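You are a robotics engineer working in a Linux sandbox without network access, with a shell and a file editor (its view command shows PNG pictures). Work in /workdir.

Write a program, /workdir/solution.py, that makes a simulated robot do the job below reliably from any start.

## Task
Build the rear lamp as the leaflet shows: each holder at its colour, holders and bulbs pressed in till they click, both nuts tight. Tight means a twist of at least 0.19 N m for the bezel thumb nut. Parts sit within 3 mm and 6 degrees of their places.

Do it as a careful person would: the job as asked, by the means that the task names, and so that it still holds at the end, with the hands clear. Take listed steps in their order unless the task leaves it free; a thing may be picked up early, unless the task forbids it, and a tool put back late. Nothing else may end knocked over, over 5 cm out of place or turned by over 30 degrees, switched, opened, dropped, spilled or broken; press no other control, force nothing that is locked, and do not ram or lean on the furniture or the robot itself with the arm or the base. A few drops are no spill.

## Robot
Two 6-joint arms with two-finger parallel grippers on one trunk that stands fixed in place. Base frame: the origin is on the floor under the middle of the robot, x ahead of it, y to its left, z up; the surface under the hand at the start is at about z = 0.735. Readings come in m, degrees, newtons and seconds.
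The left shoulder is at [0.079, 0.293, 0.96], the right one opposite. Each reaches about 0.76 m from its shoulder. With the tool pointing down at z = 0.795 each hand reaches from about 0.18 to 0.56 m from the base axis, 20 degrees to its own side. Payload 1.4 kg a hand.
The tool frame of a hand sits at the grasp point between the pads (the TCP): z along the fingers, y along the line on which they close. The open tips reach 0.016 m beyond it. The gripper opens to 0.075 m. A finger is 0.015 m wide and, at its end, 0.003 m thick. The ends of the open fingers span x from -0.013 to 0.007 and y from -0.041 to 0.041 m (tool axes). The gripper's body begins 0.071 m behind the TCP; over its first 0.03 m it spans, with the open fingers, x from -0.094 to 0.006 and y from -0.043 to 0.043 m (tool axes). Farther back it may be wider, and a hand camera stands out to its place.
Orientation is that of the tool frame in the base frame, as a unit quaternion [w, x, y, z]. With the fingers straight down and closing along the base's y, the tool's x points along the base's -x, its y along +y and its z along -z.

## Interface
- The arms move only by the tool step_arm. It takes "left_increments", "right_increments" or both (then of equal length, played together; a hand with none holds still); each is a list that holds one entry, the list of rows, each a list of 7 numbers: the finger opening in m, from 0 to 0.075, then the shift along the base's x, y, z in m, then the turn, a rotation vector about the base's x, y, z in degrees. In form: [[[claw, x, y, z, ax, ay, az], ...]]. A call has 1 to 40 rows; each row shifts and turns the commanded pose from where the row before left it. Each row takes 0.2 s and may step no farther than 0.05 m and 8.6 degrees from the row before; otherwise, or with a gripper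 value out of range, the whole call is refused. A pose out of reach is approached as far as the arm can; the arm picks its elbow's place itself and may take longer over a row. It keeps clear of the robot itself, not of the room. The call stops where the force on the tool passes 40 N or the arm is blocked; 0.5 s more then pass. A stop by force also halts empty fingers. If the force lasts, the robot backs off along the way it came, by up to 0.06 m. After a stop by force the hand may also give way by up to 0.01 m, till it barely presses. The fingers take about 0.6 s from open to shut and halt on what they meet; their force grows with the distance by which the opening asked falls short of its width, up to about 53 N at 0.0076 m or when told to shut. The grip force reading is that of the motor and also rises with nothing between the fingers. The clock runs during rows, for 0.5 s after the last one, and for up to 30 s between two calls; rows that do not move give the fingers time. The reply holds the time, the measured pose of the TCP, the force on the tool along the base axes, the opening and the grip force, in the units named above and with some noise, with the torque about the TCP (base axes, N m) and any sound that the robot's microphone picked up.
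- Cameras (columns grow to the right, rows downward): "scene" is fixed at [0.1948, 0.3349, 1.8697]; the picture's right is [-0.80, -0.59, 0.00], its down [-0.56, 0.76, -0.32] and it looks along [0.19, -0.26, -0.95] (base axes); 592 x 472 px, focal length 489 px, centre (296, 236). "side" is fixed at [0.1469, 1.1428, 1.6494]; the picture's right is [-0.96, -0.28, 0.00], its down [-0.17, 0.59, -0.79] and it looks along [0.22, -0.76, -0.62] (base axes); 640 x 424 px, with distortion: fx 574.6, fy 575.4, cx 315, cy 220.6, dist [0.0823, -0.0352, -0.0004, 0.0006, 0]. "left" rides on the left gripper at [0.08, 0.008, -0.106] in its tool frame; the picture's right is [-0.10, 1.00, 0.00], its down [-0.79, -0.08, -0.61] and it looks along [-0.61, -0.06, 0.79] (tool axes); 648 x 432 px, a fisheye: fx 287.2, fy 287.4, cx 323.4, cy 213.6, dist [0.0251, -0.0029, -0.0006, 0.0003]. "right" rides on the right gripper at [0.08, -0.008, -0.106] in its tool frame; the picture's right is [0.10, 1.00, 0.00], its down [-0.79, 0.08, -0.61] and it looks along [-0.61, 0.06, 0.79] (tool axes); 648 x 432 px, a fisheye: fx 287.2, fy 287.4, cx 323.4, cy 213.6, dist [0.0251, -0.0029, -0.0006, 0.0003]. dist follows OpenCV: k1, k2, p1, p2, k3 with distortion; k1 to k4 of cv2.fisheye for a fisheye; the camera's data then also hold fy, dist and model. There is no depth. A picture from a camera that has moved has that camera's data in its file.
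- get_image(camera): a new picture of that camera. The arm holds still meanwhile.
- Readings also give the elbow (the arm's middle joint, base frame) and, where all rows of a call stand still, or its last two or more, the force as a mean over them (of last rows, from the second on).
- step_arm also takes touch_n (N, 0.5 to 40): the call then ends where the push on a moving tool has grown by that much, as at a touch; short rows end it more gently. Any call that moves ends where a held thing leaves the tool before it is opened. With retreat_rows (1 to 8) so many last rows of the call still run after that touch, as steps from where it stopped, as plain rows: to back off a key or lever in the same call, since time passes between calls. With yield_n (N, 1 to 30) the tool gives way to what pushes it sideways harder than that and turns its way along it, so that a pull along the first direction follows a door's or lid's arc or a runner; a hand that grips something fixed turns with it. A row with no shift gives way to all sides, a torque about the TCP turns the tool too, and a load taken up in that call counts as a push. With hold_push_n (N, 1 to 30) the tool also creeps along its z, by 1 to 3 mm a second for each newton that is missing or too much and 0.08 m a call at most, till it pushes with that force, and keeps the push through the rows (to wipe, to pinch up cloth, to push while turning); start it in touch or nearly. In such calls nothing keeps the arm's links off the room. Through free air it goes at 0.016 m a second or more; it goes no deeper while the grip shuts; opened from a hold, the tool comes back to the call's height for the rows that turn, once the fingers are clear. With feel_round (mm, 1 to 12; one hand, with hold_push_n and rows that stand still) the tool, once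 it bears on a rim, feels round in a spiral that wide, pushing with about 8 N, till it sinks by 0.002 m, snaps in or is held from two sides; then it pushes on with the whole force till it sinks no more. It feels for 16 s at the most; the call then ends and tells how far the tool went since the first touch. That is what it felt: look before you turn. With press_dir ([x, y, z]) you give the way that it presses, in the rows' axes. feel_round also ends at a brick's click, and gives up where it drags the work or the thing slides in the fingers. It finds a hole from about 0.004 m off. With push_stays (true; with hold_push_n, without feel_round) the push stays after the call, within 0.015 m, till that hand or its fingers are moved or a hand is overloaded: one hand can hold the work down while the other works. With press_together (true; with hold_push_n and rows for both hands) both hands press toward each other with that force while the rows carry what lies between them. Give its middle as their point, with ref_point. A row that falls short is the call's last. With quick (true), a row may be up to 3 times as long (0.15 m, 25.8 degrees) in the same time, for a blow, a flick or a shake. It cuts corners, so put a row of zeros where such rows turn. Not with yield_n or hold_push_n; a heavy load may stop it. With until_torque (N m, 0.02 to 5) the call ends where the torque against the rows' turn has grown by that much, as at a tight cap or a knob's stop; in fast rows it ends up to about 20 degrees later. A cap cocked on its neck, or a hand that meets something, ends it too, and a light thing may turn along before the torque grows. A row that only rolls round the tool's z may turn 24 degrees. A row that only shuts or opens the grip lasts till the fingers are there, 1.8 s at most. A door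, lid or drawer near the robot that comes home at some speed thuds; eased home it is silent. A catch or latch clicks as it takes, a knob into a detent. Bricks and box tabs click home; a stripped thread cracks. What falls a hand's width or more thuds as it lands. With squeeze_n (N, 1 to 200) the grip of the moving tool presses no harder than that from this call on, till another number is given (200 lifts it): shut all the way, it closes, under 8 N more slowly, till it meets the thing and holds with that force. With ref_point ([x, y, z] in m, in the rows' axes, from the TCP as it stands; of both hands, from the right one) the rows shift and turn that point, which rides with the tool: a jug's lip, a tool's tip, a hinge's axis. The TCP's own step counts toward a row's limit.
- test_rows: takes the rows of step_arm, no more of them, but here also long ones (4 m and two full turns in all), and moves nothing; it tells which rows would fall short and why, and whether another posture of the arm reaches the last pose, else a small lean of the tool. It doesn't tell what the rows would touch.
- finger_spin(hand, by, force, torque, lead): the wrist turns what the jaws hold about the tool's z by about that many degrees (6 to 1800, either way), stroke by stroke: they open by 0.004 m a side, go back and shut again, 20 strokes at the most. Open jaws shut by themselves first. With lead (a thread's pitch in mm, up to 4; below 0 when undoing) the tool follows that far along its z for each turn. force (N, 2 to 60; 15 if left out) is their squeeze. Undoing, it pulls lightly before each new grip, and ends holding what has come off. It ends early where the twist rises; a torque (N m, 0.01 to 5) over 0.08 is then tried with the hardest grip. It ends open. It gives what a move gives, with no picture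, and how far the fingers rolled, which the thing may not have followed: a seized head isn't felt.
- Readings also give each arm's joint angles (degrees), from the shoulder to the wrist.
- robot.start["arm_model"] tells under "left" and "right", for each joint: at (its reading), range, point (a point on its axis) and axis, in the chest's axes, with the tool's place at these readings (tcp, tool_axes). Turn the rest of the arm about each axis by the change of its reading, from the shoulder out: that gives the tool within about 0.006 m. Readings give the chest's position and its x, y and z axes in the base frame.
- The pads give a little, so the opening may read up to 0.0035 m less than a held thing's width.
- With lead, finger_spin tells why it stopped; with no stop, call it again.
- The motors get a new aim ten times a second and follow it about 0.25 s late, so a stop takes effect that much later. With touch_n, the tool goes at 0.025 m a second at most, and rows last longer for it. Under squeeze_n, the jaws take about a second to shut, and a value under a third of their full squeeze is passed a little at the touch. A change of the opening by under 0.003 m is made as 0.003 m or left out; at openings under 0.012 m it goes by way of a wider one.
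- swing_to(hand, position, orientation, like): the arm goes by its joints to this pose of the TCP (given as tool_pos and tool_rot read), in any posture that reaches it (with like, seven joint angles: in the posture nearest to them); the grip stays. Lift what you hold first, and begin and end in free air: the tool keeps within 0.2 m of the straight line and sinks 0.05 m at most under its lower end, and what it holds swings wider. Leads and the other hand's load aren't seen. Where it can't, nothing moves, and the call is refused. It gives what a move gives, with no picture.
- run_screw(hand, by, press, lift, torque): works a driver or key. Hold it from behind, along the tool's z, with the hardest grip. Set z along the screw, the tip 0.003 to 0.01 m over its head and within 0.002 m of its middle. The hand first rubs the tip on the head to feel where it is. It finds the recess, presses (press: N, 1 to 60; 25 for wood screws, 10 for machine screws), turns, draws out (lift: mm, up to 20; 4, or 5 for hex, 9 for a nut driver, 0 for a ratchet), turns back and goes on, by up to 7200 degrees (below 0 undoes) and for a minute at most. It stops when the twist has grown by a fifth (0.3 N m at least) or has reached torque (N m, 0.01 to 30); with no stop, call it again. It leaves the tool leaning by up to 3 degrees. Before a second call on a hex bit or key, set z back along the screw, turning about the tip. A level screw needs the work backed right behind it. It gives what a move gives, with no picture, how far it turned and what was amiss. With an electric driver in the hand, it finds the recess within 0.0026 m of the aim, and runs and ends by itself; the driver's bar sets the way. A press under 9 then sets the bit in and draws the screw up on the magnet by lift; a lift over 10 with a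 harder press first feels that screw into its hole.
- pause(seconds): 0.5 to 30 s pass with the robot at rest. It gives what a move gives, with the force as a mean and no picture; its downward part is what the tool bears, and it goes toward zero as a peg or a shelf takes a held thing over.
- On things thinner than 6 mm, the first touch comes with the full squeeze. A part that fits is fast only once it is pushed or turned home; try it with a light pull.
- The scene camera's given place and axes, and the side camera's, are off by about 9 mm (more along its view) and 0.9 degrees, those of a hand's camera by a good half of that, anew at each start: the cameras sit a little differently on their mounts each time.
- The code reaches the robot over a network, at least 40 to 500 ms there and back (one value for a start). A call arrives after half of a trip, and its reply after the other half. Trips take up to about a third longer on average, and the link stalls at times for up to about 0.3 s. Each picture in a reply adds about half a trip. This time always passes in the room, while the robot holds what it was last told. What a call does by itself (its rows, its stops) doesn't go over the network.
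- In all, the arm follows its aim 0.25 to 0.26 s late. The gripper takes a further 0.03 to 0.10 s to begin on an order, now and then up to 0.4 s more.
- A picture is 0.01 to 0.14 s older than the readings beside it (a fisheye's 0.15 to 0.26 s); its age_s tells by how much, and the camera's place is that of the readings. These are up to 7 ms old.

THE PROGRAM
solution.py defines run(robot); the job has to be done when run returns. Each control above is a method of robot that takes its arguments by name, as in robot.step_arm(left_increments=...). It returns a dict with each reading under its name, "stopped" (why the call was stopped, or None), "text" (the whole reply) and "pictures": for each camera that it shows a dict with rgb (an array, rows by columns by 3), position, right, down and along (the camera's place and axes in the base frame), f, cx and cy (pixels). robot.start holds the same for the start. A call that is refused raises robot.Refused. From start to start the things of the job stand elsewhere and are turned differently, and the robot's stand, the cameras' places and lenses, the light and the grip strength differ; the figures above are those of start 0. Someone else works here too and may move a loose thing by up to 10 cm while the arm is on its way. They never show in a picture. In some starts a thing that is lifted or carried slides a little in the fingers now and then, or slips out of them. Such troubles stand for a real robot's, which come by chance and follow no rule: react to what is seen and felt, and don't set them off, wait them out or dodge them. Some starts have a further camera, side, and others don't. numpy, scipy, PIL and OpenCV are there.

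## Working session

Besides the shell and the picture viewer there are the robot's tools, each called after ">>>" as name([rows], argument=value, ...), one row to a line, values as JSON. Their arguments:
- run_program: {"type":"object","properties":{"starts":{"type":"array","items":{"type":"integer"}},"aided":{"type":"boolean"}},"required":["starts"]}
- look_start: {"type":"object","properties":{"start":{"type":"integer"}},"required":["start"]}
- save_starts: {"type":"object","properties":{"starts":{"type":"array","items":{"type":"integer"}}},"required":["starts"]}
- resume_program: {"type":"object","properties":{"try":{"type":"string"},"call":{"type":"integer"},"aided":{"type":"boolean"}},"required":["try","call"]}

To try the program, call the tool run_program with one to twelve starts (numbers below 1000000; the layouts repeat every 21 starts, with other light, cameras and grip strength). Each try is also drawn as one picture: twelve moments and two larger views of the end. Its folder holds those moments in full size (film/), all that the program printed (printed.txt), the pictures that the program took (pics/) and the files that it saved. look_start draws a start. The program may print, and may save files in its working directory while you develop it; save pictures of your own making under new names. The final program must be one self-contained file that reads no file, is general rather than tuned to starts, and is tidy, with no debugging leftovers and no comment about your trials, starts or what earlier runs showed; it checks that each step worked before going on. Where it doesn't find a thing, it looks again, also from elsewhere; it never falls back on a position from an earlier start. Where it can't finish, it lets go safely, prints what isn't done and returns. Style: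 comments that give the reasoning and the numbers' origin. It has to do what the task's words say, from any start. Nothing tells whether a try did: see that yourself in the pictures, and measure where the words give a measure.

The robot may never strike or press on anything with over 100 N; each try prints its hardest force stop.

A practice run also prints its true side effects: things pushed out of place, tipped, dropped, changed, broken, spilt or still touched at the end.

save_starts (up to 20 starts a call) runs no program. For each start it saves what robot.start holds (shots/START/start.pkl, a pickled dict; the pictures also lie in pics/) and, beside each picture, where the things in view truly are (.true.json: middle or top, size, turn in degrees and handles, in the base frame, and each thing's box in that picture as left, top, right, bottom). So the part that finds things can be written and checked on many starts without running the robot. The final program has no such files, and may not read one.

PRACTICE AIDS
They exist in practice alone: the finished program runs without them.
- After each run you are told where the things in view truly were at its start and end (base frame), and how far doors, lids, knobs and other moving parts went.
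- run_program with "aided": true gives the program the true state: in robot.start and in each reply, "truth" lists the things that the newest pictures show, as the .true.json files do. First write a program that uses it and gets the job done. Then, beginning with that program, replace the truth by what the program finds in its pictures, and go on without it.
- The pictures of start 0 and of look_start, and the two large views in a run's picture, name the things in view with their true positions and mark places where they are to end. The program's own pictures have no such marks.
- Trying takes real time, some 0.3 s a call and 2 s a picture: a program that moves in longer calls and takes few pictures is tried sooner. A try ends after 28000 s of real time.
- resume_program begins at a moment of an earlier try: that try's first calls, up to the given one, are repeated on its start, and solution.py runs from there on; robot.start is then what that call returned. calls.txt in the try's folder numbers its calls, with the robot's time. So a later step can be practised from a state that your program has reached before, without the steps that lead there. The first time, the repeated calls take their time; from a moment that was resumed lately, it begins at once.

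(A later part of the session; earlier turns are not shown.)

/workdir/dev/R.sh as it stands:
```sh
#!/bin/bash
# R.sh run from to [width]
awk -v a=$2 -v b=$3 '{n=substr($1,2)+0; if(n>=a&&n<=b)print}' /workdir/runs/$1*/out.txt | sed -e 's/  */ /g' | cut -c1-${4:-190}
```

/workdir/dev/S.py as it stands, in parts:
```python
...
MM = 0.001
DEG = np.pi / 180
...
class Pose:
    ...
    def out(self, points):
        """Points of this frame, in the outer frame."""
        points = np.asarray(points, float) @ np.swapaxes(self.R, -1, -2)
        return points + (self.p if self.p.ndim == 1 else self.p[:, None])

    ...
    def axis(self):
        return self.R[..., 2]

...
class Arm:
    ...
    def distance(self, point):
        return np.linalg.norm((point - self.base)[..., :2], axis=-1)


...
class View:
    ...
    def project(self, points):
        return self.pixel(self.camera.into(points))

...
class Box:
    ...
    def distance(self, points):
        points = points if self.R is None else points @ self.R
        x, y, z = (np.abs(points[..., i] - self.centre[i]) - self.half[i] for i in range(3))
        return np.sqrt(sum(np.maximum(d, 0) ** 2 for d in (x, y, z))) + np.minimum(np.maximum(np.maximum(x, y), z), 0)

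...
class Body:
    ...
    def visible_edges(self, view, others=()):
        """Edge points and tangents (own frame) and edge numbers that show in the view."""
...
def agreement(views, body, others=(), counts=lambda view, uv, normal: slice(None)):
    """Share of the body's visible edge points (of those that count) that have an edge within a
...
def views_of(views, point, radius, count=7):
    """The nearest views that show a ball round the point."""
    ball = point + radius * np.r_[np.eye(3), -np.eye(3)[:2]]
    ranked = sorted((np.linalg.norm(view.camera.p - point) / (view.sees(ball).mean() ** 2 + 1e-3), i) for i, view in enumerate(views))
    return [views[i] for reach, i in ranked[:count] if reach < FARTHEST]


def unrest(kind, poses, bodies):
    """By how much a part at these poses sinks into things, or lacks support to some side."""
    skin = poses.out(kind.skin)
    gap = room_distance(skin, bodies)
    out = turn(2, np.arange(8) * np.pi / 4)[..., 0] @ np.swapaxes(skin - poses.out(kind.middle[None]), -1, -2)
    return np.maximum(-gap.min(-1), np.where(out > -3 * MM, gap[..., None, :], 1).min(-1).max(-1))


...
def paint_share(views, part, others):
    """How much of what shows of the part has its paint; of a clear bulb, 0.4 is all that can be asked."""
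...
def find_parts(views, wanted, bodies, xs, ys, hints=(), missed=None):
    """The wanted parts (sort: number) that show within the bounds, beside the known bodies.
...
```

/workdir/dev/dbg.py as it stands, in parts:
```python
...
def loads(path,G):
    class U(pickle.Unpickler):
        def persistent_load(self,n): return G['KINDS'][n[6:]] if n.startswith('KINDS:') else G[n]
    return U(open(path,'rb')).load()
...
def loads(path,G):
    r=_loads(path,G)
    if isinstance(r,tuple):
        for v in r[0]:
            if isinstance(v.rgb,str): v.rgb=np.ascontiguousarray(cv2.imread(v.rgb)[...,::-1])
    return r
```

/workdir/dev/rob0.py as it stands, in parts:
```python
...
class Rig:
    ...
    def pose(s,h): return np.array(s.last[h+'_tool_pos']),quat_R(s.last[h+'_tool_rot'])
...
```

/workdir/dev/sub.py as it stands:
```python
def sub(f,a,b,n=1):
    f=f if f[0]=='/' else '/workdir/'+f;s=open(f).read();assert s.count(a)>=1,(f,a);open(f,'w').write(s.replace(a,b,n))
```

```bash
cd /workdir && cat > dev/a1.py <<'E'
import S,dbg,sys,cv2
from S import *
# a1.py stockfile [x y] : rerun the finder, list all candidates, draw views near a point
a=dbg.loads(sys.argv[1],vars(S));views,wanted,bodies=a[:3]
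find_parts.log=[]
F=find_parts(*a)
print({k:v for k,v in wanted.items() if v>0},len(views))
for b in bodies:
    if not isinstance(b,Part): print([k for k,v in vars(S).items() if v is b.shape],(b.pose.p*1000).round(1),round(b.pose.yaw/DEG,1),round(agreement(views[::max(1,len(views)//15)],b,bodies)[0],2))
def show(p):
    near=views_of(views,p.middle,p.kind.width/2);o=[b for b in bodies if b.distance(p.middle)<0.06]
    print(p,(p.middle*1000).round(1),'tilt %.0f merit %.2f agree %.2f paint %.2f unrest %.1f n %d'%(np.arccos(p.pose.axis[2])/DEG,p.merit,agreement(near,p,o)[0],paint_share(near,p,o),unrest(p.kind,p.pose,o)/MM,len(near)))
for p in F: show(p)
if len(sys.argv)>2:
    c=np.array([float(sys.argv[2]),float(sys.argv[3]),float(sys.argv[4]) if len(sys.argv)>4 else .76]);print('near')
    C=sorted([p for p in find_parts.log if np.linalg.norm((p.middle-c)[:2])<0.03],key=lambda p:-p.merit)
    for p in C[:8]: show(p)
    ims=[]
    for v in views_of(views,c,0.02,6):
        half=110;im=(255*(v.rgb/255)**0.7).astype(np.uint8);o=np.round(v.project(c)-half).astype(int);im=cv2.warpAffine(im,np.float32([[1,0,-o[0]],[0,1,-o[1]]]),(2*half,2*half));k=2
        im=cv2.resize(im,None,fx=k,fy=k,interpolation=cv2.INTER_CUBIC)
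        for b,col in [(b,(255,0,255)) for b in bodies]+[(b,(0,255,0)) for b in F]+[(b,(0,255,255)) for b in C[:1] if b not in F]:
            l,t,n=b.visible_edges(v,bodies+F)
            for u in (v.project(b.pose.out(l))-o+0.5)*k-0.5: cv2.circle(im,(int(u[0]*8),int(u[1]*8)),7,col,-1,cv2.LINE_AA,3)
        ims.append(im)
    while len(ims)%3: ims.append(ims[0]*0)
    cv2.imwrite('/workdir/tmp/m.png',np.vstack([np.hstack(ims[i:i+3]) for i in range(0,len(ims),3)])[...,::-1])
E
cd dev; head -8 ../runs/034_start213/out.txt | cut -c1-400; python3 a1.py ../runs/034_start213/stock/161.pkl 0.563 0.367
```

```text
[9] left mount 0.90 [ 5.78 -0.28 -7.84 -0.16  0.23  0.3 ]
[37] right mount 0.98 [ 6.    4.96 -0.71  0.06 -0.48 -0.47]
[58] ends [-0.56  0.8 ] [(array([497.82, 118.58, 735.04]), -89), (array([630.29, 132.47, 758.98]), -85), (array([526.36, 199.57, 735.  ]), -87), (array([ 536.39, -245.71,  734.98]), -89), (array([708.29, 212.47, 735.  ]), -87), (array([630.29, 132.47, 735.  ]), -85)]
[161] survey 71 [0.77 0.9  0.59 0.08 0.09 0.14] [0.88, 0.78, 0.22, 0.74]
[161]   found grey cup [457.95 344.59 757.01] tilt 0.17 merit 0.84
[161]   found amber lens [625.11 521.16 758.53] tilt 12.20 merit 0.70
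[161]   found grey cup [475.77 445.79 755.51] tilt 0.16 merit 0.59
[161]   found grey cup [464.78 525.43 755.69] tilt 1.23 merit 0.59
{('lens', 'amber'): 1, ('lens', 'red'): 2, ('lens', 'clear'): 1, ('cup', 'grey'): 4, ('holder', 'orange'): 1, ('holder', 'red'): 1, ('holder', 'blue'): 1, ('holder', 'white'): 1, ('nut', 'brass'): 2, ('bulb', 'amber'): 1, ('bulb', 'clear'): 3} 71
['HOUSING'] [497.8 118.5 735.1] -89.5 0.88
['BEZEL'] [630.4 132.4 759. ] -85.1 0.82
['BOARD'] [526.6 200.  735. ] -87.1 0.26
['RACK'] [ 536.3 -245.8  735. ] -89.4 0.75
['LEAFLET'] [708.3 212.5 735. ] -87.0 0.05
['REST'] [630.3 132.5 735. ] -85.0 0.37
grey cup [458.  344.6 757. ] tilt 0 merit 0.84 agree 0.69 paint 0.84 unrest 0.1 n 7
amber lens [625.1 521.2 758.5] tilt 12 merit 0.70 agree 0.57 paint 0.84 unrest 4.0 n 7
grey cup [475.8 445.8 755.5] tilt 0 merit 0.59 agree 0.63 paint 0.87 unrest 7.3 n 7
grey cup [464.8 525.4 755.7] tilt 1 merit 0.59 agree 0.63 paint 0.83 unrest 7.4 n 7
clear lens [563.5 443.3 761.3] tilt 1 merit 0.57 agree 0.48 paint 0.95 unrest 7.6 n 7
grey cup [451.7 646.  752.8] tilt 14 merit 0.56 agree 0.43 paint 0.84 unrest 2.7 n 7
red lens [560.6 609.1 761.7] tilt 1 merit 0.54 agree 0.58 paint 0.92 unrest 8.0 n 7
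white holder [ 484.5 -207.2  759.7] tilt 0 merit 0.93 agree 0.65 paint 0.75 unrest 0.3 n 7
blue holder [ 524.2 -436.4  746.4] tilt 90 merit 0.93 agree 0.59 paint 0.98 unrest 0.0 n 6
red holder [ 484.7 -283.4  760. ] tilt 0 merit 0.83 agree 0.60 paint 0.84 unrest 0.1 n 7
orange holder [ 414.6 -172.6  746.4] tilt 90 merit 0.79 agree 0.62 paint 0.77 unrest 0.0 n 7
brass nut [ 684.9 -274.1  743.1] tilt 0 merit 0.86 agree 0.52 paint 0.90 unrest 0.4 n 7
brass nut [ 589.6 -282.6  751.6] tilt 0 merit 0.77 agree 0.56 paint 0.60 unrest 1.3 n 7
amber bulb [ 536.  -208.3  767.1] tilt 0 merit 0.69 agree 0.50 paint 0.42 unrest 0.6 n 7
clear bulb [ 537.  -283.3  766.8] tilt 0 merit 0.67 agree 0.46 paint 0.63 unrest 0.3 n 7
clear bulb [ 587.6 -406.   746.8] tilt 98 merit 0.65 agree 0.50 paint 1.00 unrest 2.1 n 7
clear bulb [509.3 -86.4 745.7] tilt 83 merit 0.58 agree 0.44 paint 1.00 unrest 1.6 n 7
near
red lens [561.8 367.9 761.6] tilt 0 merit 0.50 agree 0.53 paint 0.85 unrest 7.9 n 7
red holder [551.6 347.9 761.9] tilt 28 merit 0.37 agree 0.23 paint 0.82 unrest 0.8 n 7
red holder [556.7 351.2 757. ] tilt 57 merit 0.33 agree 0.20 paint 0.87 unrest 1.2 n 7
red holder [572.9 354.4 758.8] tilt 0 merit 0.32 agree 0.12 paint 0.92 unrest 0.8 n 7
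red holder [555.1 352.8 757. ] tilt 56 merit 0.29 agree 0.17 paint 0.85 unrest 2.1 n 7
amber bulb [544.2 384.  745.8] tilt 81 merit 0.28 agree 0.21 paint 0.27 unrest 0.3 n 7
amber bulb [541.3 381.2 745.7] tilt 81 merit 0.28 agree 0.19 paint 0.26 unrest 0.2 n 7
red holder [579.3 359.6 753.1] tilt 27 merit 0.28 agree 0.14 paint 0.91 unrest 1.0 n 7
```

View /workdir/tmp/m.png

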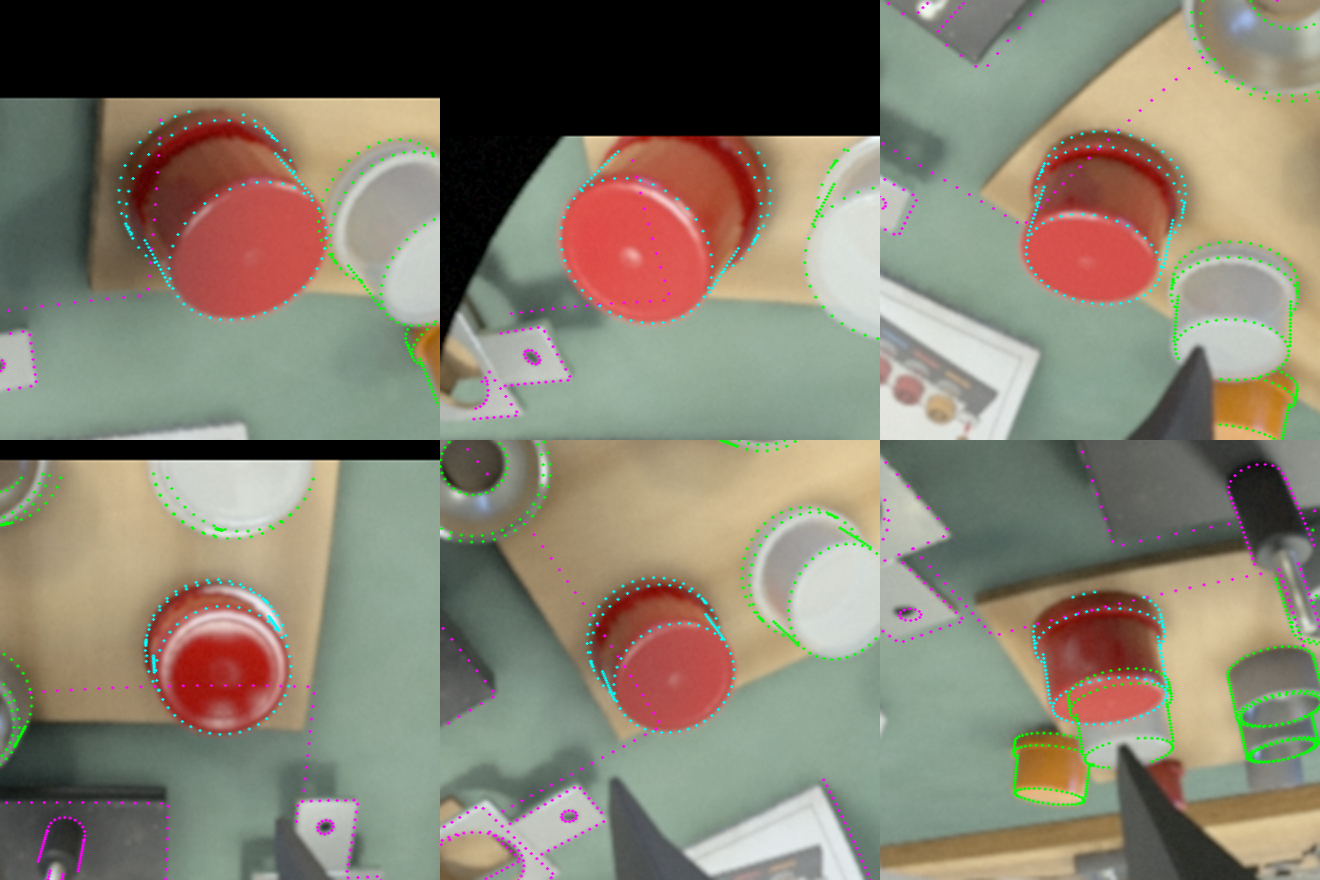

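```bash
cd /workdir && cat src/p5_find.py; sed -n 150,230p src/p2_view.py; grep -h "survey \|ends " runs/034*/out.txt | cut -c1-330
```

```text
# ----------------------------------------------------------------------------------------------
# Finding things
# ----------------------------------------------------------------------------------------------

# Colours against the table's, as View.colours gives them, with their spread.
COLOURS = {"orange": ((0.55, -0.34, 0.4), (0.12, 0.14, 0.5)),
           "red": ((1.0, 0.06, 0.3), (0.25, 0.1, 0.6)),
           "blue": ((-0.14, 0.58, 0.1), (0.12, 0.15, 0.6)),
           "white": ((0.14, 0.16, 0.55), (0.08, 0.08, 0.25)),
           "deck": ((0.19, 0.11, -0.6), (0.1, 0.1, 0.3))}


def likeness(colours, name):
    mean, sd = COLOURS[name]
    return np.exp(-0.5 * np.sum(((colours - np.float32(mean)) / np.float32(sd)) ** 2, -1))


def ring_mean(image, inner, outer):
    """The mean of an image over a ring round each pixel."""
    r = np.hypot(*np.meshgrid(span(outer, 1), span(outer, 1)))
    ring = np.float32((r >= inner) & (r <= outer))
    return cv2.filter2D(np.float32(image), -1, ring / ring.sum(), borderType=cv2.BORDER_CONSTANT)


def find_rings(view):
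    """Rough places of the sockets' coloured rings on the dark deck, from one picture."""
    cell, eye = 1.5 * MM, view.camera.p
    cells = span(0.3, cell)
    plane = grid(eye[0] + cells, eye[1] + cells, [TABLE + DECK * MM]).reshape(len(cells), len(cells), 3)
    uv = view.project(plane)
    colours, shown = sample(view.colours(), uv), sample(view.open_pixels(), uv, cv2.INTER_NEAREST)
    dark = shown * (colours[..., 2] < cv2.dilate(colours[..., 2] * shown, np.ones((21, 21))) - 0.3)
    setting = ring_mean(dark, 14, 18) * ring_mean(dark, 0, 4) * (ring_mean(shown, 0, 13) > 0.98)
    rings = {}
    for name in SOCKETS:
        score = ring_mean(likeness(colours, name), 6.5, 10.5) * setting
        if score.max() > 0.2:
            rings[name] = plane.reshape(-1, 3)[score.argmax()]
    spaced = lambda a, b: abs(np.linalg.norm(rings[a] - rings[b]) / abs(SOCKETS[a] - SOCKETS[b]) / MM - 1) < 0.2
    return {a: place for a, place in rings.items() if any(spaced(a, b) for b in rings if b != a)}


def calibrate_on_housing(views):
    """Finds the housing, and with it the arms' errors: first from the rings, then from all edges."""
    rings = [find_rings(view) for view in views]
    places = {name: [r[name] for r in rings if name in r] for name in SOCKETS}
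    if min(map(len, places.values())) < 2:
        raise Trouble("the housing's four sockets are not in sight")
    row = np.array([np.median(p, 0) for p in places.values()])
    along = row[-1] - row[0]
    housing = Body(HOUSING, flat(*row.mean(0)[:2], TABLE, np.arctan2(along[1], along[0]))).expect_level(0.05, 20 * DEG)
    sightings = [(view, np.repeat([[SOCKETS[name] * MM, 0, DECK * MM] for name in r], 2, 0),
                  np.repeat(view.project(np.array(list(r.values()))), 2, 0), np.tile(np.eye(2), (len(r), 1)))
                 for view, r in zip(views, rings) if r]

    def measure(reach):
        for view, local, seen, normal in sightings:
            points = housing.pose.out(local)
            uv = view.project(points)
            offset = np.sum((seen - uv) * normal, 1)
            yield view, housing, points, uv, normal, offset, 1 / (1 + (offset / reach) ** 2) ** 2, np.arange(len(uv))

    views = [s[0] for s in sightings]
    arms = list({view.arm.hand: view.arm for view in views}.values())
    adjust(views, [housing], measure, (80, 40, 20, 10, 5, 3), arms=arms)
    fit(views, [housing], arms=arms)
    return housing


def search_flat(views, shape, foot, xs, ys, yaws):
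    """The level pose within these bounds whose top edges are best borne out by the pictures.
    The pictures' edges are gathered in a map for each height, over which the shape is slid."""
    cell = 2 * MM
    local, tangents, _ = shape.seen_from(EZ)
    level = np.abs(tangents[:, 2]) < 0.1
    local, tangents = local[level][::2], tangents[level][::2]
    heights, layer = np.unique(np.round(local[:, 2] / (3 * MM)), return_inverse=True)
    pad = int(shape.radius / cell) + 2
    nx, ny = int(np.ptp(xs) / cell) + 1, int(np.ptp(ys) / cell) + 1
    plane = grid(xs[0] + cell * np.arange(-pad, nx + pad), ys[0] + cell * np.arange(-pad, ny + pad), [foot])
    maps, weight = np.zeros((len(heights), 8, len(plane)), np.float32), np.full((len(heights), 1, len(plane)), 0.5)
    for view in views:
        near = np.nonzero(np.linalg.norm(plane - view.camera.p, axis=1) < 0.36)[0]
        for k in range(len(heights)):
            points = plane[near] + EZ * local[layer == k, 2].mean()
            uv = view.project(points)
            shown = sample(view.open_pixels(), uv, cv2.INTER_NEAREST) > 0
            points, uv = points[shown], uv[shown]
            dx, dy = view.project(points + EX * MM) - uv, view.project(points + EY * MM) - uv
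            for way, angle in enumerate(np.arange(8) * np.pi / 8):
                maps[k, way, near[shown]] += view.edge_support(uv, (dx * np.cos(angle) + dy * np.sin(angle))[:, ::-1] * [1, -1])
            weight[k, 0, near[shown]] += 1
    maps = np.float32(maps / weight).reshape(len(heights), 8, nx + 2 * pad, ny + 2 * pad)
    found = []
    for yaw in yaws:
        steps = np.round(local @ turn(2, yaw).T / cell).astype(int) + pad
        ways = np.round((np.arctan2(tangents[:, 1], tangents[:, 0]) + yaw) * 8 / np.pi).astype(int) % 8
        score = sum(maps[k, way, i:i + nx, j:j + ny] for k, way, (i, j, _) in zip(layer, ways, steps))
        i, j = np.unravel_index(score.argmax(), score.shape)
        found.append((score[i, j], flat(xs[0] + i * cell, ys[0] + j * cell, foot, yaw)))
    return Body(shape, max(found, key=lambda f: f[0])[1]).expect_level(5 * MM, 2 * DEG)


def support(views, body, shifts, others=()):
    """How well the pictures' edges bear out the body, at each of these shifts from its pose."""
    total, count = np.zeros(len(shifts)), 0
    for view in views:
        local, tangents, _ = body.visible_edges(view, others)
        points = body.pose.out(local)
        normal = view.across(points, tangents @ body.pose.R.T)[1]
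        total += view.edge_support(view.project(points + shifts[:, None]), normal).sum(1)
        count += len(points)
    return total / (count + 20)


    def find_edges(self, uv, normal, reach):
        """Offset (pixels, along the normal) and contrast of the best edge near each point."""
        s = span(reach + 1.5, 0.5)
        side = np.stack([-normal[:, 1], normal[:, 0]], -1)[:, None]
        line = uv[:, None] + s[:, None] * normal[:, None]
        (left, top), (right, bottom) = np.maximum([uv.min(0) - reach - 8, uv.max(0) + reach + 9], 0).astype(int)
        light = cv2.GaussianBlur(cv2.LUT(self.rgb[top:bottom, left:right], LIGHT), (0, 0), 0.7)
        colour = sample(light, np.stack([line - 1.2 * side, line, line + 1.2 * side]) - [left, top], cv2.INTER_CUBIC).mean(0)
        slope = np.linalg.norm(colour[:, 4:] - colour[:, :-4], axis=-1) / 2
        contrast = slope / (0.1 + GAMMA * brightest(colour[:, 2:-2]))         # the same in sun and shade
        s = s[2:-2]
        peak = (slope[:, 1:-1] >= slope[:, :-2]) & (slope[:, 1:-1] > slope[:, 2:])
        merit = peak * np.sqrt(contrast[:, 1:-1]) * np.exp(-0.5 * (s[1:-1] / (0.6 * reach)) ** 2)
        k, rows = merit.argmax(1) + 1, np.arange(len(uv))
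        a, b, c = slope[rows, k - 1], slope[rows, k], slope[rows, k + 1]
        offset = s[k] + np.clip(0.25 * (a - c) / np.minimum(a - 2 * b + c, -1e-9), -0.5, 0.5)
        return offset, contrast[rows, k] * (merit.max(1) > 0)

    @lru_cache(8)                   # they take far more memory than the picture
    def edge_maps(self):
        return edge_maps(self.rgb)

    def edge_support(self, uv, normal):
        maps = self.edge_maps()
        way = np.round(np.arctan2(normal[..., 1], normal[..., 0]) * 8 / np.pi).astype(int) % 8
        col = np.clip(uv[..., 0] + 0.5, 0, maps.shape[2] - 1).astype(int)
        row = np.clip(uv[..., 1] + 0.5, 0, maps.shape[1] - 1).astype(int)
        return maps[way, row, col] / np.float32(255)


def finger_outline(opening):
    """Points and tangents of both fingers' outline in the tool frame."""
    points, tangents = [], []
    for a, b, n in FINGER_EDGES[:5 if opening > 0.035 else 3]:      # nearly shut, the back edges are hidden
        points.append(np.linspace(FINGER[a], FINGER[b], n + 2)[1:-1] + EY * opening / 2)
        tangents.append(np.tile(FINGER[b] - FINGER[a], (n, 1)))
    points, tangents, mirror = np.concatenate(points), np.concatenate(tangents), [1, -1, 1]
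    return np.r_[points, points * mirror], np.r_[tangents, tangents * mirror]


def edge_weight(offset, contrast, reach):
    """Faint edges and edges far from the model count less; a clear one is good to 0.4 px."""
    return np.clip(contrast / 0.05, 0, 1) ** 2 / (1 + (offset / (0.25 * reach)) ** 2) ** 2 / 0.4 ** 2


def pose_jacobian(view, points, uv, normal, origin):
    """How edge points move along their normals (pixels) as their body shifts and turns."""
    J = np.stack([np.sum((view.project(points + 1e-6 * e) - uv) * normal, -1) / 1e-6 for e in np.eye(3)], -1)
    return np.c_[J, np.cross(points - origin, J)]


def calibrate_mount(views):
    """The camera's true place on the tool, from the fingers' outline at several openings.
    The task sheet puts it about 5 mm and half a degree off the reckoned one."""
    reckoned = RECKONED_MOUNT[views[0].arm.hand]
    shifts = grid(span(0.018, 0.001), span(0.018, 0.001), span(0.024, 0.002)) @ reckoned.R.T
    support = np.zeros(len(shifts))
    for view in views:
        view.mount = reckoned
        view.put(Pose())
        points, tangents = (a[::2] for a in finger_outline(view.opening))
        support += view.edge_support(view.project(points - shifts[:, None]), view.across(points, tangents)[1]).mean(1)
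    hand = Pose(-shifts[support.argmax()])             # moving the hand is the same as moving the camera back
    centre = Pose(reckoned.p)
    prior = np.r_[[6 * MM] * 3, [0.4 * DEG] * 3] ** -2.0
    for reach in (4, 4, 3, 2, 2, 2):
        H, b, found = np.diag(prior), -prior * (hand @ centre).minus(centre), []
        for view in views:
            points, tangents = finger_outline(view.opening)
            points = hand.out(points)
            uv, normal = view.across(points, tangents)
            offset, contrast = view.find_edges(uv, normal, reach)
            J, w = pose_jacobian(view, points, uv, normal, hand.out(centre.p)), edge_weight(offset, contrast, reach)
            H, b = H + J.T @ (J * w[:, None]), b + J.T @ (w * offset)
            found.append((np.abs(offset) < 0.7) & (contrast > 0.03))
        hand = (hand @ centre).nudged(np.linalg.solve(H, b)) @ centre.inv()
    return hand.inv() @ reckoned, np.concatenate(found).mean()


[58] ends [-0.56  0.8 ] [(array([497.82, 118.58, 735.04]), -89), (array([630.29, 132.47, 758.98]), -85), (array([526.36, 199.57, 735.  ]), -87), (array([ 536.39, -245.71,  734.98]), -89), (array([708.29, 212.47, 735.  ]), -87), (array([630.29, 132.47, 735.  ]), -85)]
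[161] survey 71 [0.77 0.9  0.59 0.08 0.09 0.14] [0.88, 0.78, 0.22, 0.74]
[58] ends [-0.62  0.74] [(array([496.45,  79.1 , 735.04]), -93), (array([624.17,  51.4 , 758.98]), -88), (array([539.48, 287.45, 735.  ]), -90), (array([ 532.95, -302.93,  734.98]), -92), (array([710.17, -64.6 , 735.  ]), -84), (array([624.17,  51.4 , 735.  ]), -88)]
[159] survey 70 [0.52 0.83 0.41 0.07 0.11 0.13] [0.87, 0.82, 0.36, 0.83]
[58] ends [-0.62  0.74] [(array([462.73,  47.08, 735.07]), -86), (array([573.78,  51.  , 758.97]), -90), (array([493.87, 425.01, 734.99]), -90), (array([ 484.3 , -303.82,  734.96]), -90), (array([699.78,  91.  , 735.  ]), -95), (array([573.78,  51.  , 735.  ]), -90)]
[153] survey 67 [0.55 0.92 0.42 0.07 0.09 0.12] [0.86, 0.83, 0.63, 0.87]
[58] ends [-0.62  0.75] [(array([488.62,  80.54, 735.03]), -91), (array([601.04,  71.23, 758.98]), -88), (array([531.13, 426.04, 734.99]), -90), (array([ 520.  , -305.53,  734.99]), -90), (array([699.04,  75.23, 735.  ]), -88), (array([601.04,  71.23, 735.  ]), -88)]
[153] survey 67 [0.77 0.93 0.56 0.11 0.1  0.16] [0.84, 0.76, 0.75, 0.5]
[58] ends [-0.57  0.8 ] [(array([448.94, 128.18, 735.06]), -92), (array([562.47, 111.63, 758.97]), -90), (array([482.17, 475.75, 735.  ]), -90), (array([ 477.4 , -253.08,  734.98]), -90), (array([624.47,  15.63, 735.  ]), -90), (array([562.47, 111.63, 735.  ]), -90)]
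[155] survey 68 [0.54 0.86 0.36 0.05 0.07 0.11] [0.88, 0.82, 0.74, 0.85]
[58] ends [-0.71  0.66] [(array([447.87, -25.19, 735.05]), 98), (array([598.53, -22.36, 758.98]), -89), (array([488.22, 335.1 , 734.99]), -89), (array([ 503.92, -396.51,  734.98]), -85), (array([684.53,  29.64, 735.  ]), -95), (array([598.53, -22.36, 735.  ]), -89)]
[143] survey 62 [0.53 0.81 0.51 0.09 0.11 0.1 ] [0.88, 0.78, 0.76, 0.81]
[58] ends [-0.62  0.75] [(array([463.44,  66.22, 735.03]), -86), (array([606.32,  63.54, 758.99]), -89), (array([545.58, 434.64, 734.99]), -89), (array([ 532.55, -286.49,  734.99]), -87), (array([704.32,  75.54, 735.  ]), -90), (array([606.32,  63.54, 735.  ]), -89)]
[155] survey 68 [0.52 0.71 0.43 0.07 0.11 0.12] [0.85, 0.83, 0.69, 0.71]
[58] ends [-0.67  0.7 ] [(array([503.17,  14.9 , 735.06]), -88), (array([633.2 ,   3.  , 758.97]), -82), (array([536.89, 379.88, 734.99]), -90), (array([ 532.66, -348.72,  734.98]), -90), (array([ 723.2, -105. ,  735. ]), -89), (array([633.2,   3. , 735. ]), -82)]
[159] survey 70 [0.47 0.83 0.33 0.06 0.07 0.1 ] [0.89, 0.84, 0.72, 0.84]
```

```bash
cd /workdir && sed -n 130,270p src/p3_shape.py
```

```text
class Shape:
    def __init__(self, solids, edges, holes=(), grey=False):
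        self.solids, self.edges, self.holes, self.grey = solids, edges, holes, grey
        points = np.concatenate([edge.seen_from(np.array([0.3, 0, 0]))[0] for edge in edges])
        self.middle = (points.min(0) + points.max(0)) / 2
        self.radius = np.linalg.norm(points - self.middle, axis=1).max() + 3 * MM
        self.skin = np.r_[points[::3], points[::3] * [1, 1, 0]]      # stands for the shape while it is carried

    def distance(self, points):
        d = np.array(np.min([solid.distance(points) for solid in self.solids], 0))
        near = d < 3 * MM
        if self.holes and near.any():
            d[near] = np.max([d[near]] + [-hole.distance(points[near]) for hole in self.holes], 0)
        return d

    def seen_from(self, eye):
        """Points and tangents of all edges, hidden or not, and the edge that each belongs to."""
        parts = [edge.seen_from(eye) for edge in self.edges]
        return (np.concatenate([p for p, _ in parts]), np.concatenate([t for _, t in parts]),
                np.repeat(np.arange(len(parts)), [len(p) for p, _ in parts]))


class Body:
    """A shape at a pose. `expect` states what is known of the pose before looking."""
    SIGHT_STEPS = np.r_[np.arange(1, 24), np.arange(24, 90, 3)] * MM

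    def __init__(self, shape, pose):
        self.shape, self.pose, self.skin = shape, pose, shape.skin
        self.place = None                # its pose in the housing's frame, once it has been put in
        self.expect([10 * MM] * 3, [10 * DEG] * 3)

    def expect(self, shift_sd, turn_sd, axes=np.eye(3)):
        both = np.kron(np.eye(2), axes)
        self.guess, self.stiffness = self.pose, both * np.r_[shift_sd, turn_sd] ** -2.0 @ both.T
        return self

    def expect_level(self, shift_sd, yaw_sd):
        return self.expect([shift_sd, shift_sd, 0.02 * MM], [0.01 * DEG, 0.01 * DEG, yaw_sd])

    @property
    def middle(self):
        return self.pose.out(self.shape.middle)

    def distance(self, points):
        return self.shape.distance(self.pose.into(points))

    def hides(self, points, eye):
        """Whether the sight lines from the points to the eye pass through this body."""
        toward, gap = unit(eye - points), self.middle - points
        nearest = np.clip(np.sum(gap * toward, -1), 0, self.SIGHT_STEPS[-1])[:, None]
        hidden = np.linalg.norm(gap - nearest * toward, axis=-1) < self.shape.radius
        if hidden.any():
            path = points[hidden, None] + self.SIGHT_STEPS[:, None] * toward[hidden, None]
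            hidden[hidden] = self.distance(path).min(1) < -0.25 * MM
        return hidden

    def visible_edges(self, view, others=()):
        """Edge points and tangents (own frame) and edge numbers that show in the view."""
        eye = view.camera.p
        local, tangents, number = self.shape.seen_from(self.pose.into(eye))
        points = self.pose.out(local)
        keep = view.sees(points) & (np.linalg.norm(points - eye, axis=1) < FARTHEST)
        for body in [self, *(other for other in others if other is not self)]:
            if keep.any():
                keep[keep] = ~body.hides(points[keep], eye)
        return local[keep], tangents[keep], number[keep]


FARTHEST = 0.45                 # beyond this a pixel is over 1.5 mm wide, and edges run together
VIEW_SD = np.r_[[1 * MM] * 3, [0.2 * DEG] * 3]        # what the arm's error model leaves unexplained
EDGE_BIAS = 0.3                 # pixels by which blur shifts a whole edge toward its dark side


def edge_sightings(views, bodies, others=()):
    """A function that measures the bodies' edges in the views, for `adjust`."""
    shown = [(view, body, body.visible_edges(view, [*bodies, *others])) for view in views for body in bodies]

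    def measure(reach):
        for view, body, (local, tangents, number) in shown:
            if len(local) >= 4:
                points = body.pose.out(local)
                uv, normal = view.across(points, tangents @ body.pose.R.T)
                offset, contrast = view.find_edges(uv, normal, reach)
                yield view, body, points, uv, normal, offset, edge_weight(offset, contrast, reach), number
    return measure


def adjust(views, bodies, measure, reaches, view_sd=VIEW_SD, arms=()):
    """Least-squares fit of the bodies' poses to what is measured in the views. Each view may
    leave the pose that its arm's model gives by view_sd, and the errors of `arms` are fitted too."""
    slot = {id(x): slice(6 * i, 6 * i + 6) for i, x in enumerate([*views, *bodies])}
    n, k = 6 * len(slot), len(Arm.ERROR_SD)
    slot.update({id(arm): slice(n + k * i, n + k * i + k) for i, arm in enumerate(arms)})
    n += k * len(arms)
    for reach in reaches:
        H, b = np.zeros((n, n)), np.zeros(n)
        priors = [(body, body.stiffness, body.guess.minus(body.pose)) for body in bodies]
        for x, stiffness, off in priors + [(arm, np.diag(Arm.ERROR_SD ** -2.0), Arm.ERROR_MEAN - arm.error) for arm in arms]:
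            H[slot[id(x)], slot[id(x)]], b[slot[id(x)]] = stiffness, stiffness @ off
        for view in views:
            A, model = np.zeros((6, n)), view.reckoned()
            A[:, slot[id(view)]] = np.eye(6)
            if view.arm in arms:
                A[:, slot[id(view.arm)]] = np.transpose([model.minus(view.reckoned(d)) for d in 1e-6 * np.eye(k)]) / 1e-6
            A, off = A / view_sd[:, None], model.minus(view.tool) / view_sd
            trust = 1 / (1 + off @ off / 40)
            H, b = H + trust * A.T @ A, b + trust * A.T @ off
        for view, body, points, uv, normal, offset, weight, number in measure(reach):
            J = pose_jacobian(view, points, uv, normal, body.pose.p)
            J = np.c_[J, -J[:, :3], -np.cross(points - view.tool.p, J[:, :3]), offset]
            sums = (number == np.unique(number)[:, None]) * weight           # each edge's bias is left open
            shared = sums @ J
            M = J.T @ (J * weight[:, None]) - shared.T @ (shared / (sums.sum(1) + EDGE_BIAS ** -2)[:, None])
            where = np.r_[slot[id(body)], slot[id(view)]]
            H[np.ix_(where, where)] += M[:12, :12]
            b[where] += M[:12, 12]
        change = np.linalg.solve(H, b)
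        for view in views:
            view.put(view.tool.nudged(change[slot[id(view)]]))
        for body in bodies:
            body.pose = body.pose.nudged(change[slot[id(body)]])
        for arm in arms:
            arm.error = arm.error + change[slot[id(arm)]]


def fit(views, bodies, others=(), reaches=(4, 3, 2), **options):
    for reach in reaches:
        adjust(views, bodies, edge_sightings(views, bodies, others), (reach, reach), **options)


def agreement(views, body, others=(), counts=lambda view, uv, normal: slice(None)):
    """Share of the body's visible edge points (of those that count) that have an edge within a
    pixel, and their number."""
    found = [(weight * 0.4 ** 2 * (1 + (offset / 0.625) ** 2) ** 2 * (np.abs(offset) < 1))[counts(view, uv, normal)]
             for view, _, _, uv, normal, offset, weight, _ in edge_sightings(views, [body], others)(2.5)]
    number = sum(map(len, found))
    return sum(map(np.sum, found)) / max(number, 1), number
```

```bash
cd /workdir && cp -r src tmp/src_bak_034 && cat dev/e2.py dev/S.py | head -40; for s in 215; do dev/R.sh 034_start$s 960 1300 210| grep -v "lowered" | head -150; done
```

```text
from sub import sub
def cut(f,a,b,new):
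    f='/workdir/src/'+f;s=open(f).read();i=s.index(a);j=s.index(b,i) if b else len(s);open(f,'w').write(s[:i]+new+s[j:])
from collections import Counter, namedtuple
from contextlib import suppress
from functools import cache, lru_cache

import cv2
import numpy as np
from scipy import ndimage
from scipy.spatial.transform import Rotation
import sys; sys.path.insert(0, "/workdir/dev"); import dbg; from dbg import log, snap, s6   #D

MM = 0.001
DEG = np.pi / 180
EX, EY, EZ = np.eye(3)
TABLE = 0.735                       # height of the work top (task sheet)
HANDS = ("left", "right")
SIDE = {"left": 1.0, "right": -1.0}


class Trouble(Exception):
    """A step did not work; the caller looks again and retries, or gives up."""


class NoWay(Trouble):
    """No clear way was found for a move, so nothing has moved."""


class Missing(Trouble):
    """A thing was not found anywhere on the table."""


# ----------------------------------------------------------------------------------------------
# Geometry
# ----------------------------------------------------------------------------------------------

def unit(v):
    v = np.asarray(v, float)
    return v / (np.linalg.norm(v, axis=-1, keepdims=True) + 1e-12)
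[968] plate 6 0.76 [299.17 -3.28 735. ] -90.12 [0.3 0.6 0.28 0.05 0.08 0.17]
[968] checkpoint 12 ('lens', 'amber') t=1838.0 real=2421 cpu=166 rss=348
[977] found amber lens [558.23 465.77 762.48] tilt 0.19 merit 0.86 [ 0.18 0.04 -0.03]
[977] grip amber lens left cost 0.28 tilt 9.83 width 50.40 opening 61.40
[980] sight q [26.59 67. 40.83 73.83 -9.58 96.8 ] 0.58 112 drift [-1.32 -0.87 -0.41 -0.11 0.17 -0.13] moved in tool [-0.01 -1.53 -0.21 0.21 0.7 -0.03]
[982] sight q [ 26.87 66.55 44.53 69.42 -10.45 96.56] 0.60 112 drift [-0.75 -0.94 -0.27 -0.1 0.13 -0.07] moved in tool [-0.73 0.66 -0.1 -0.33 0.7 -0.05]
[984] hover 1 [0.3 0.18 0.15]
[988] shut 49.60 of 50.40 24.20 [-0.23 0.05 -1.27 -0.2 0.07 -0.51]
[990] in hand 0.74 [ 0.02 -0.14 -0.62 0.4 -0.67 0.07] TRUE d [-7.3 5.2 -1.1] tilt 1 mine 0.9
[990] purpose home
[993] in hand 0.69 [-0.28 0.13 -0.36 -0.15 -1.51 -0.03] TRUE d [-1.9 3. -0. ] tilt 2 mine 1.5
[993] sight q [-27.42 28.9 106.48 53.44 -8.72 54.66] 0.82 243 drift [ 0.09 0.17 -0.41 -0.08 0.14 -0.01] moved in tool [ 0.26 -0.17 -0.05 -0.08 -0.14 -0.13]
[995] in hand 0.72 [-0.23 0.23 -0.23 -0.39 -1.37 -0.07] TRUE d [-2.4 3.6 -0.3] tilt 1 mine 0.2
[995] sight q [-26.78 30.06 107.4 51.46 -10.21 54.07] 0.85 233 drift [-0.02 0.07 -0.42 -0.06 0.07 -0. ] moved in tool [ 0.19 0.13 -0.08 -0.06 0.11 -0.02]
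[996] hover 2 [0.25 0.27 1.91]
[997] push 44.00 0 -> [ 0.54 -0.2 0.83 0.05 0.06 0.11] [-0.17 0.07 0.48] 
[998] push 40.00 2.50 -> [ 1.35 0.23 -0.16 0.08 -0.05 0.11] [ 0.56 -0.18 3.85] 
[999] push 39.84 0 -> [-0.68 -0.32 0.69 -0.03 0.11 -0.01] [-0.25 0.11 0.39] 
[1002] sight q [-26.85 27.85 105.27 56.28 -10.15 54.28] 0.79 268 drift [ 0.2 0.09 -0.78 -0.08 0.01 0.02] moved in tool [ 0.72 0.66 0.31 -0.17 0.08 0.11]
[1002] SEAT ('lens', 'amber') -102 1 [ 0.28 -0.07 0.53 0.11 0.63 -0. ] 0.79
[1003] MOVED amber lens [0.298, 0.102, 0.794] tilt 0 yaw 178.00
[1003] checkpoint 13 ('lens', 'red') t=1896.1 real=2495 cpu=169 rss=348
[1011] found red lens [566.97 284.04 759.86] tilt 14.69 merit 0.63 [ 0.09 0.64 -0.1 ]
[1011] grip red lens left cost 0.91 tilt 10.31 width 50.40 opening 61.40
[1014] sight q [ -2.57 66.28 39.54 70.73 -8.2 -53.94] 0.74 117 drift [ 1.35 -3.18 -1.19 -0.1 0.05 -0.17] moved in tool [ 3.57 0.61 -1.86 -0.03 0.83 -0.13]
[1016] sight q [ -2.32 67.19 39.53 69.47 -7.67 -54.04] 0.68 117 drift [ 1.65 -3.5 -1.27 -0.1 0.12 -0.18] moved in tool [ 0.83 -0.24 -0.54 0.45 1.01 -0.26]
[1020] hover 0 [0.01 0.44 0.3 ]
[1024] shut 49.80 of 50.40 23.10 [-1.28 -0.9 -1.9 -0.38 0.29 -0.2 ]
[1026] in hand 0.83 [-0.62 0.04 -0.28 -0.33 -0.96 0.15] TRUE d [-0.6 0.3 -3.4] tilt 16 mine 15.7
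[1026] purpose home
[1029] in hand 0.78 [-0.67 0.05 -0.48 -0.44 -1.18 0.2 ] TRUE d [-0.5 2.9 0.3] tilt 1 mine 0.7
[1029] sight q [-44.39 18.54 119.18 23.37 -13.04 -29.79] 0.69 169 drift [ 0.03 -0.05 0.32 0.14 -0.02 0.04] moved in tool [ 0.01 -0.55 0.3 0.31 -0.13 0.2 ]
[1031] in hand 0.64 [-0.54 0.13 -0.56 -0.49 -1.11 0.23] TRUE d [-1.8 3.1 0.6] tilt 1 mine 0.5
[1031] sight q [-44.35 20.4 120.2 20.75 -13.02 -30.08] 0.74 167 drift [-0.06 -0.06 0.29 0.08 0.07 0.01] moved in tool [ 0.25 0.31 0.19 -0.04 0.11 -0.01]
[1033] hover 1 [-0.04 0.07 0.81]
[1034] push 44.00 0 -> [ 1.5 -0.82 1.67 -0.19 -0.26 -0.06] [-0.15 0.06 0.28] 
[1035] push 40.00 2.50 -> [-0.78 1.68 0.25 0.35 0.05 -0.02] [ 0.48 -0.15 3.52] 
[1036] push 40.25 0 -> [-0.09 -0.47 0.13 -0.15 -0.05 -0.16] [-0.55 0.14 -0.12] 
[1039] sight q [-44.34 17.76 117.52 27.08 -13.01 -30.63] 0.85 195 drift [-0.01 0.01 0.13 0.08 0.04 -0. ] moved in tool [-0.14 -0.11 -0.1 -0.04 0.02 -0.1 ]
[1039] SEAT ('lens', 'red') -34 1 [-0.79 0.6 0.08 0.28 0.23 -0.01] 0.64
[1040] MOVED red lens [0.296, 0.034, 0.794] tilt 0 yaw -16.00
[1040] checkpoint 14 ('lens', 'red') t=1957.9 real=2576 cpu=171 rss=348
[1048] found red lens [588.38 571.49 758.38] tilt 12.36 merit 0.63 [ 1.93 0.46 -3.66]
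[1048] grip red lens left cost 2.31 tilt 32.64 width 50.40 opening 61.40
[1051] sight q [25.27 65.84 43.43 42.86 13.19 18.16] 0.70 117 drift [ 0.95 -0.39 0.14 -0.07 -0.06 -0.05] moved in tool [-0.92 1.81 -0.69 -1.36 -0.82 1.17]
[1053] sight q [25.12 67.03 45.78 38.88 14.5 17.22] 0.71 117 drift [ 0.07 0.83 0.18 -0.01 -0.01 0.04] moved in tool [-0.08 -1.44 -0.26 -0.2 -0.72 0.27]
[1057] hover 0 [-0.06 -0.56 0.57]
[1061] shut 50.00 of 50.40 22.70 [ 1.73 0.35 -2.21 0.18 -0.24 0.09]
[1063] in hand 0.79 [ 0.27 0.12 -1.03 -0.05 -0.25 0.05] TRUE d [-6.7 7.8 -0.4] tilt 12 mine 11.5
[1063] purpose home
[1066] SLID? 0.72 0.70 [ 0.05 0.12 -0.22 -0.01 0.31 0.01]
[1066] in hand 0.72 [ 0.5 0.28 -1.46 -0.08 0.2 0.09] TRUE d [-0.9 3. -0.3] tilt 0 mine 0.3
[1066] sight q [-41.39 33.12 102.95 35. -44.55 -76.17] 0.46 76 drift [-0.46 0.07 -0.13 -0.12 -0.04 0.02] moved in tool [-0.05 0.98 -0.63 0.16 -0.03 -0.02]
[1068] in hand 0.52 [ 0.47 0.19 -1.47 -0.11 -0.07 0.11] TRUE d [-2.4 2.4 -0.7] tilt 1 mine 0.7
[1068] sight q [-41.22 34.96 102.89 34.42 -44.75 -76.82] 0.29 78 drift [-1.27 -1.39 1.77 -0.15 0.04 0.11] moved in tool [ 4.89 0.34 -2.55 0.37 0.06 0.33]
[1068] TROUBLE the housing is no longer where it was
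[1068] at line_up:2353 < assemble:2361 < put_in:2328 < work:2591
[1069] MOVED red lens [0.295, -0.034, 0.803] tilt 1 yaw 10.00
[1091] plate 6 0.81 [298.93 -3.43 735. ] -90.19 [0.54 0.43 0.28 0.07 0.08 0.11]
[1091] SEAT ('lens', 'amber') -102 6 [ 0.67 -0.07 0.05 0.08 0. -0.01] 0.71
[1091] SEAT ('lens', 'red') -34 6 [ 0.14 0.02 -11.74 0.22 -0.55 0.01] 0.18
[1091] TROUBLE a lens does not sit right
[1091] at inspect_lamp:2290 < work:2583
[1092] MOVED red lens [0.289, 0.041, 0.795] tilt 23 yaw 38.00
[1092] MOVED red lens [0.335, 0.441, 0.754] tilt 0 yaw -171.00
[1106] plate 6 0.81 [299.02 -3.33 735. ] -90.19 [0.5 0.62 0.34 0.06 0.03 0.1 ]
[1106] SEAT ('lens', 'amber') -102 6 [ 0.59 0.1 0.03 0.19 0.17 -0.16] 0.75
[1136] checkpoint 13 ('lens', 'red') t=2155.4 real=2767 cpu=180 rss=348
[1193] found red lens [340.12 436.43 753.75] tilt 0.17 merit 0.91 [ 0.61 1.57 -1.13]
[1193] grip red lens left cost 0.00 tilt 0.17 width 50.40 opening 61.40
[1196] sight q [ 33.41 24.44 115.95 42.38 -0.19 65.37] 0.76 114 drift [-0.56 -0.21 -0.17 -0.02 0.02 -0. ] moved in tool [-0.59 -0.84 -0.43 -0.37 -0.42 -0.07]
[1198] sight q [ 33.04 27.67 116.52 39.28 0.2 65.78] 0.79 114 drift [-0.48 0.44 -0.35 0.01 0.02 -0. ] moved in tool [ 0.83 -0.01 -0.37 0.03 -0.09 -0.04]
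[1202] hover 0 [ 0.16 0.19 -0.11]
[1206] shut 50.20 of 50.40 23.30 [-0.69 -1.61 -1.13 -0.2 -0.09 0.04]
[1208] in hand 0.71 [-0.7 -0.11 -0.27 0.06 -0.72 0. ] TRUE d [-5.6 5.3 -0.9] tilt 0 mine 0.9
[1208] purpose home
[1211] in hand 0.63 [-1.27 -0. -0.63 -0.2 -2.05 0. ] TRUE d [-1.5 5.8 0.2] tilt 1 mine 1.1
[1211] sight q [-40.01 25.21 106.2 51.59 -1.95 98.04] 0.80 162 drift [-0.22 0.71 0.09 0.01 0.08 0.04] moved in tool [ 1.23 -1.44 0.18 -0.02 -0. 0.35]
[1213] SLID? 0.43 0.52 [-3.74 0.65 -1.65 -1.26 -4.89 -0.09]
[1213] in hand 0.43 [-1.26 -0.06 0.04 -0.48 -1.47 -0.01] TRUE d [-1.8 6.4 4.1] tilt 4 mine 2.7
[1213] sight q [-39.17 25.53 107.72 49.45 -4.66 97.08] 0.75 155 drift [-0.17 0.17 0.02 0.02 0.05 0.03] moved in tool [-0.15 -0.27 0.1 -0.1 0.05 0.08]
[1216] >> step_arm stopped in row 2 (left hand): the force on the tool passed its limit at 42 N (the readings are from after the stop); the commanded pose is now the measured one
[1216] TROUBLE a move was stopped (stopped in row 2 (left hand): the force on the tool passed its limit at 42 N (the readings are from after the stop); the commanded pose is now the measured one)
[1216] at run:1422 < line:1455 < hover:2456 < insert:2431 < assemble:2361 < put_in:2328 < work:2591
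[1217] MOVED red lens [0.289, 0.036, 0.828] tilt 4 yaw 147.00
[1239] plate 6 0.80 [298.99 -3.64 735. ] -90.19 [0.39 0.57 0.24 0.08 0.06 0.11]
[1239] SEAT ('lens', 'amber') -102 6 [ 0.64 0.05 0.01 0.02 0.09 -0.06] 0.69
[1260] checkpoint 13 ('lens', 'red') t=2439.4 real=3133 cpu=194 rss=348
[1268] found red lens [339.45 428.46 753.62] tilt 0.15 merit 0.93 [-0.6 -7.03 -3.3 ]
[1268] grip red lens left cost 0.00 tilt 0.15 width 50.40 opening 61.40
[1271] sight q [ 32.47 22.17 119.13 41.01 -0.23 73.44] 0.82 115 drift [-0.7 0.18 -0.17 0.03 0.04 -0. ] moved in tool [ 0.5 -0.88 -0.5 -0.11 0.46 -0.03]
[1273] sight q [ 32.66 25.95 119.28 38.58 -0.33 73.37] 0.77 113 drift [-0.17 -0.25 0.11 -0.05 -0.04 0. ] moved in tool [-1.05 0.64 0.27 -0.79 -1.52 -0.01]
[1276] hover 0.50 [ 0.07 -0.12 -0.12]
[1280] shut 49.80 of 50.40 21.50 [-0.35 0.27 -1.01 -0.01 0.11 0.02]
[1282] in hand 0.74 [ 0.61 -0.34 -0.83 0.88 0.26 -0.01] TRUE d [-5.1 4.1 -0.9] tilt 0 mine 0.3
[1282] purpose home
[1285] in hand 0.58 [ 1.16 -0.17 -0.29 0.34 1.91 -0. ] TRUE d [-1.3 4.9 1. ] tilt 4 mine 0.9
[1285] sight q [-43.48 34.25 91.14 55.99 -0.01 26.14] 0.80 315 drift [ 0.08 0.55 0.33 -0.04 0.1 0.03] moved in tool [ 0.02 -1.39 0.36 -0.07 0.04 0.13]
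[1287] SLID? 0.15 0.32 [ 4.97 -0.12 1.05 0.14 1. -0. ]
[1287] in hand 0.15 [ 0.68 0.15 -0.2 -0.09 0.48 0. ] TRUE d [-2.4 5.2 3.5] tilt 25 mine 1.9
[1287] TROUBLE the thing has slipped in the fingers
[1287] at check_load:2170 < line_up:2350 < assemble:2361 < put_in:2328 < work:2591
[1288] MOVED red lens [0.3, 0.036, 0.822] tilt 25 yaw -115.00
```

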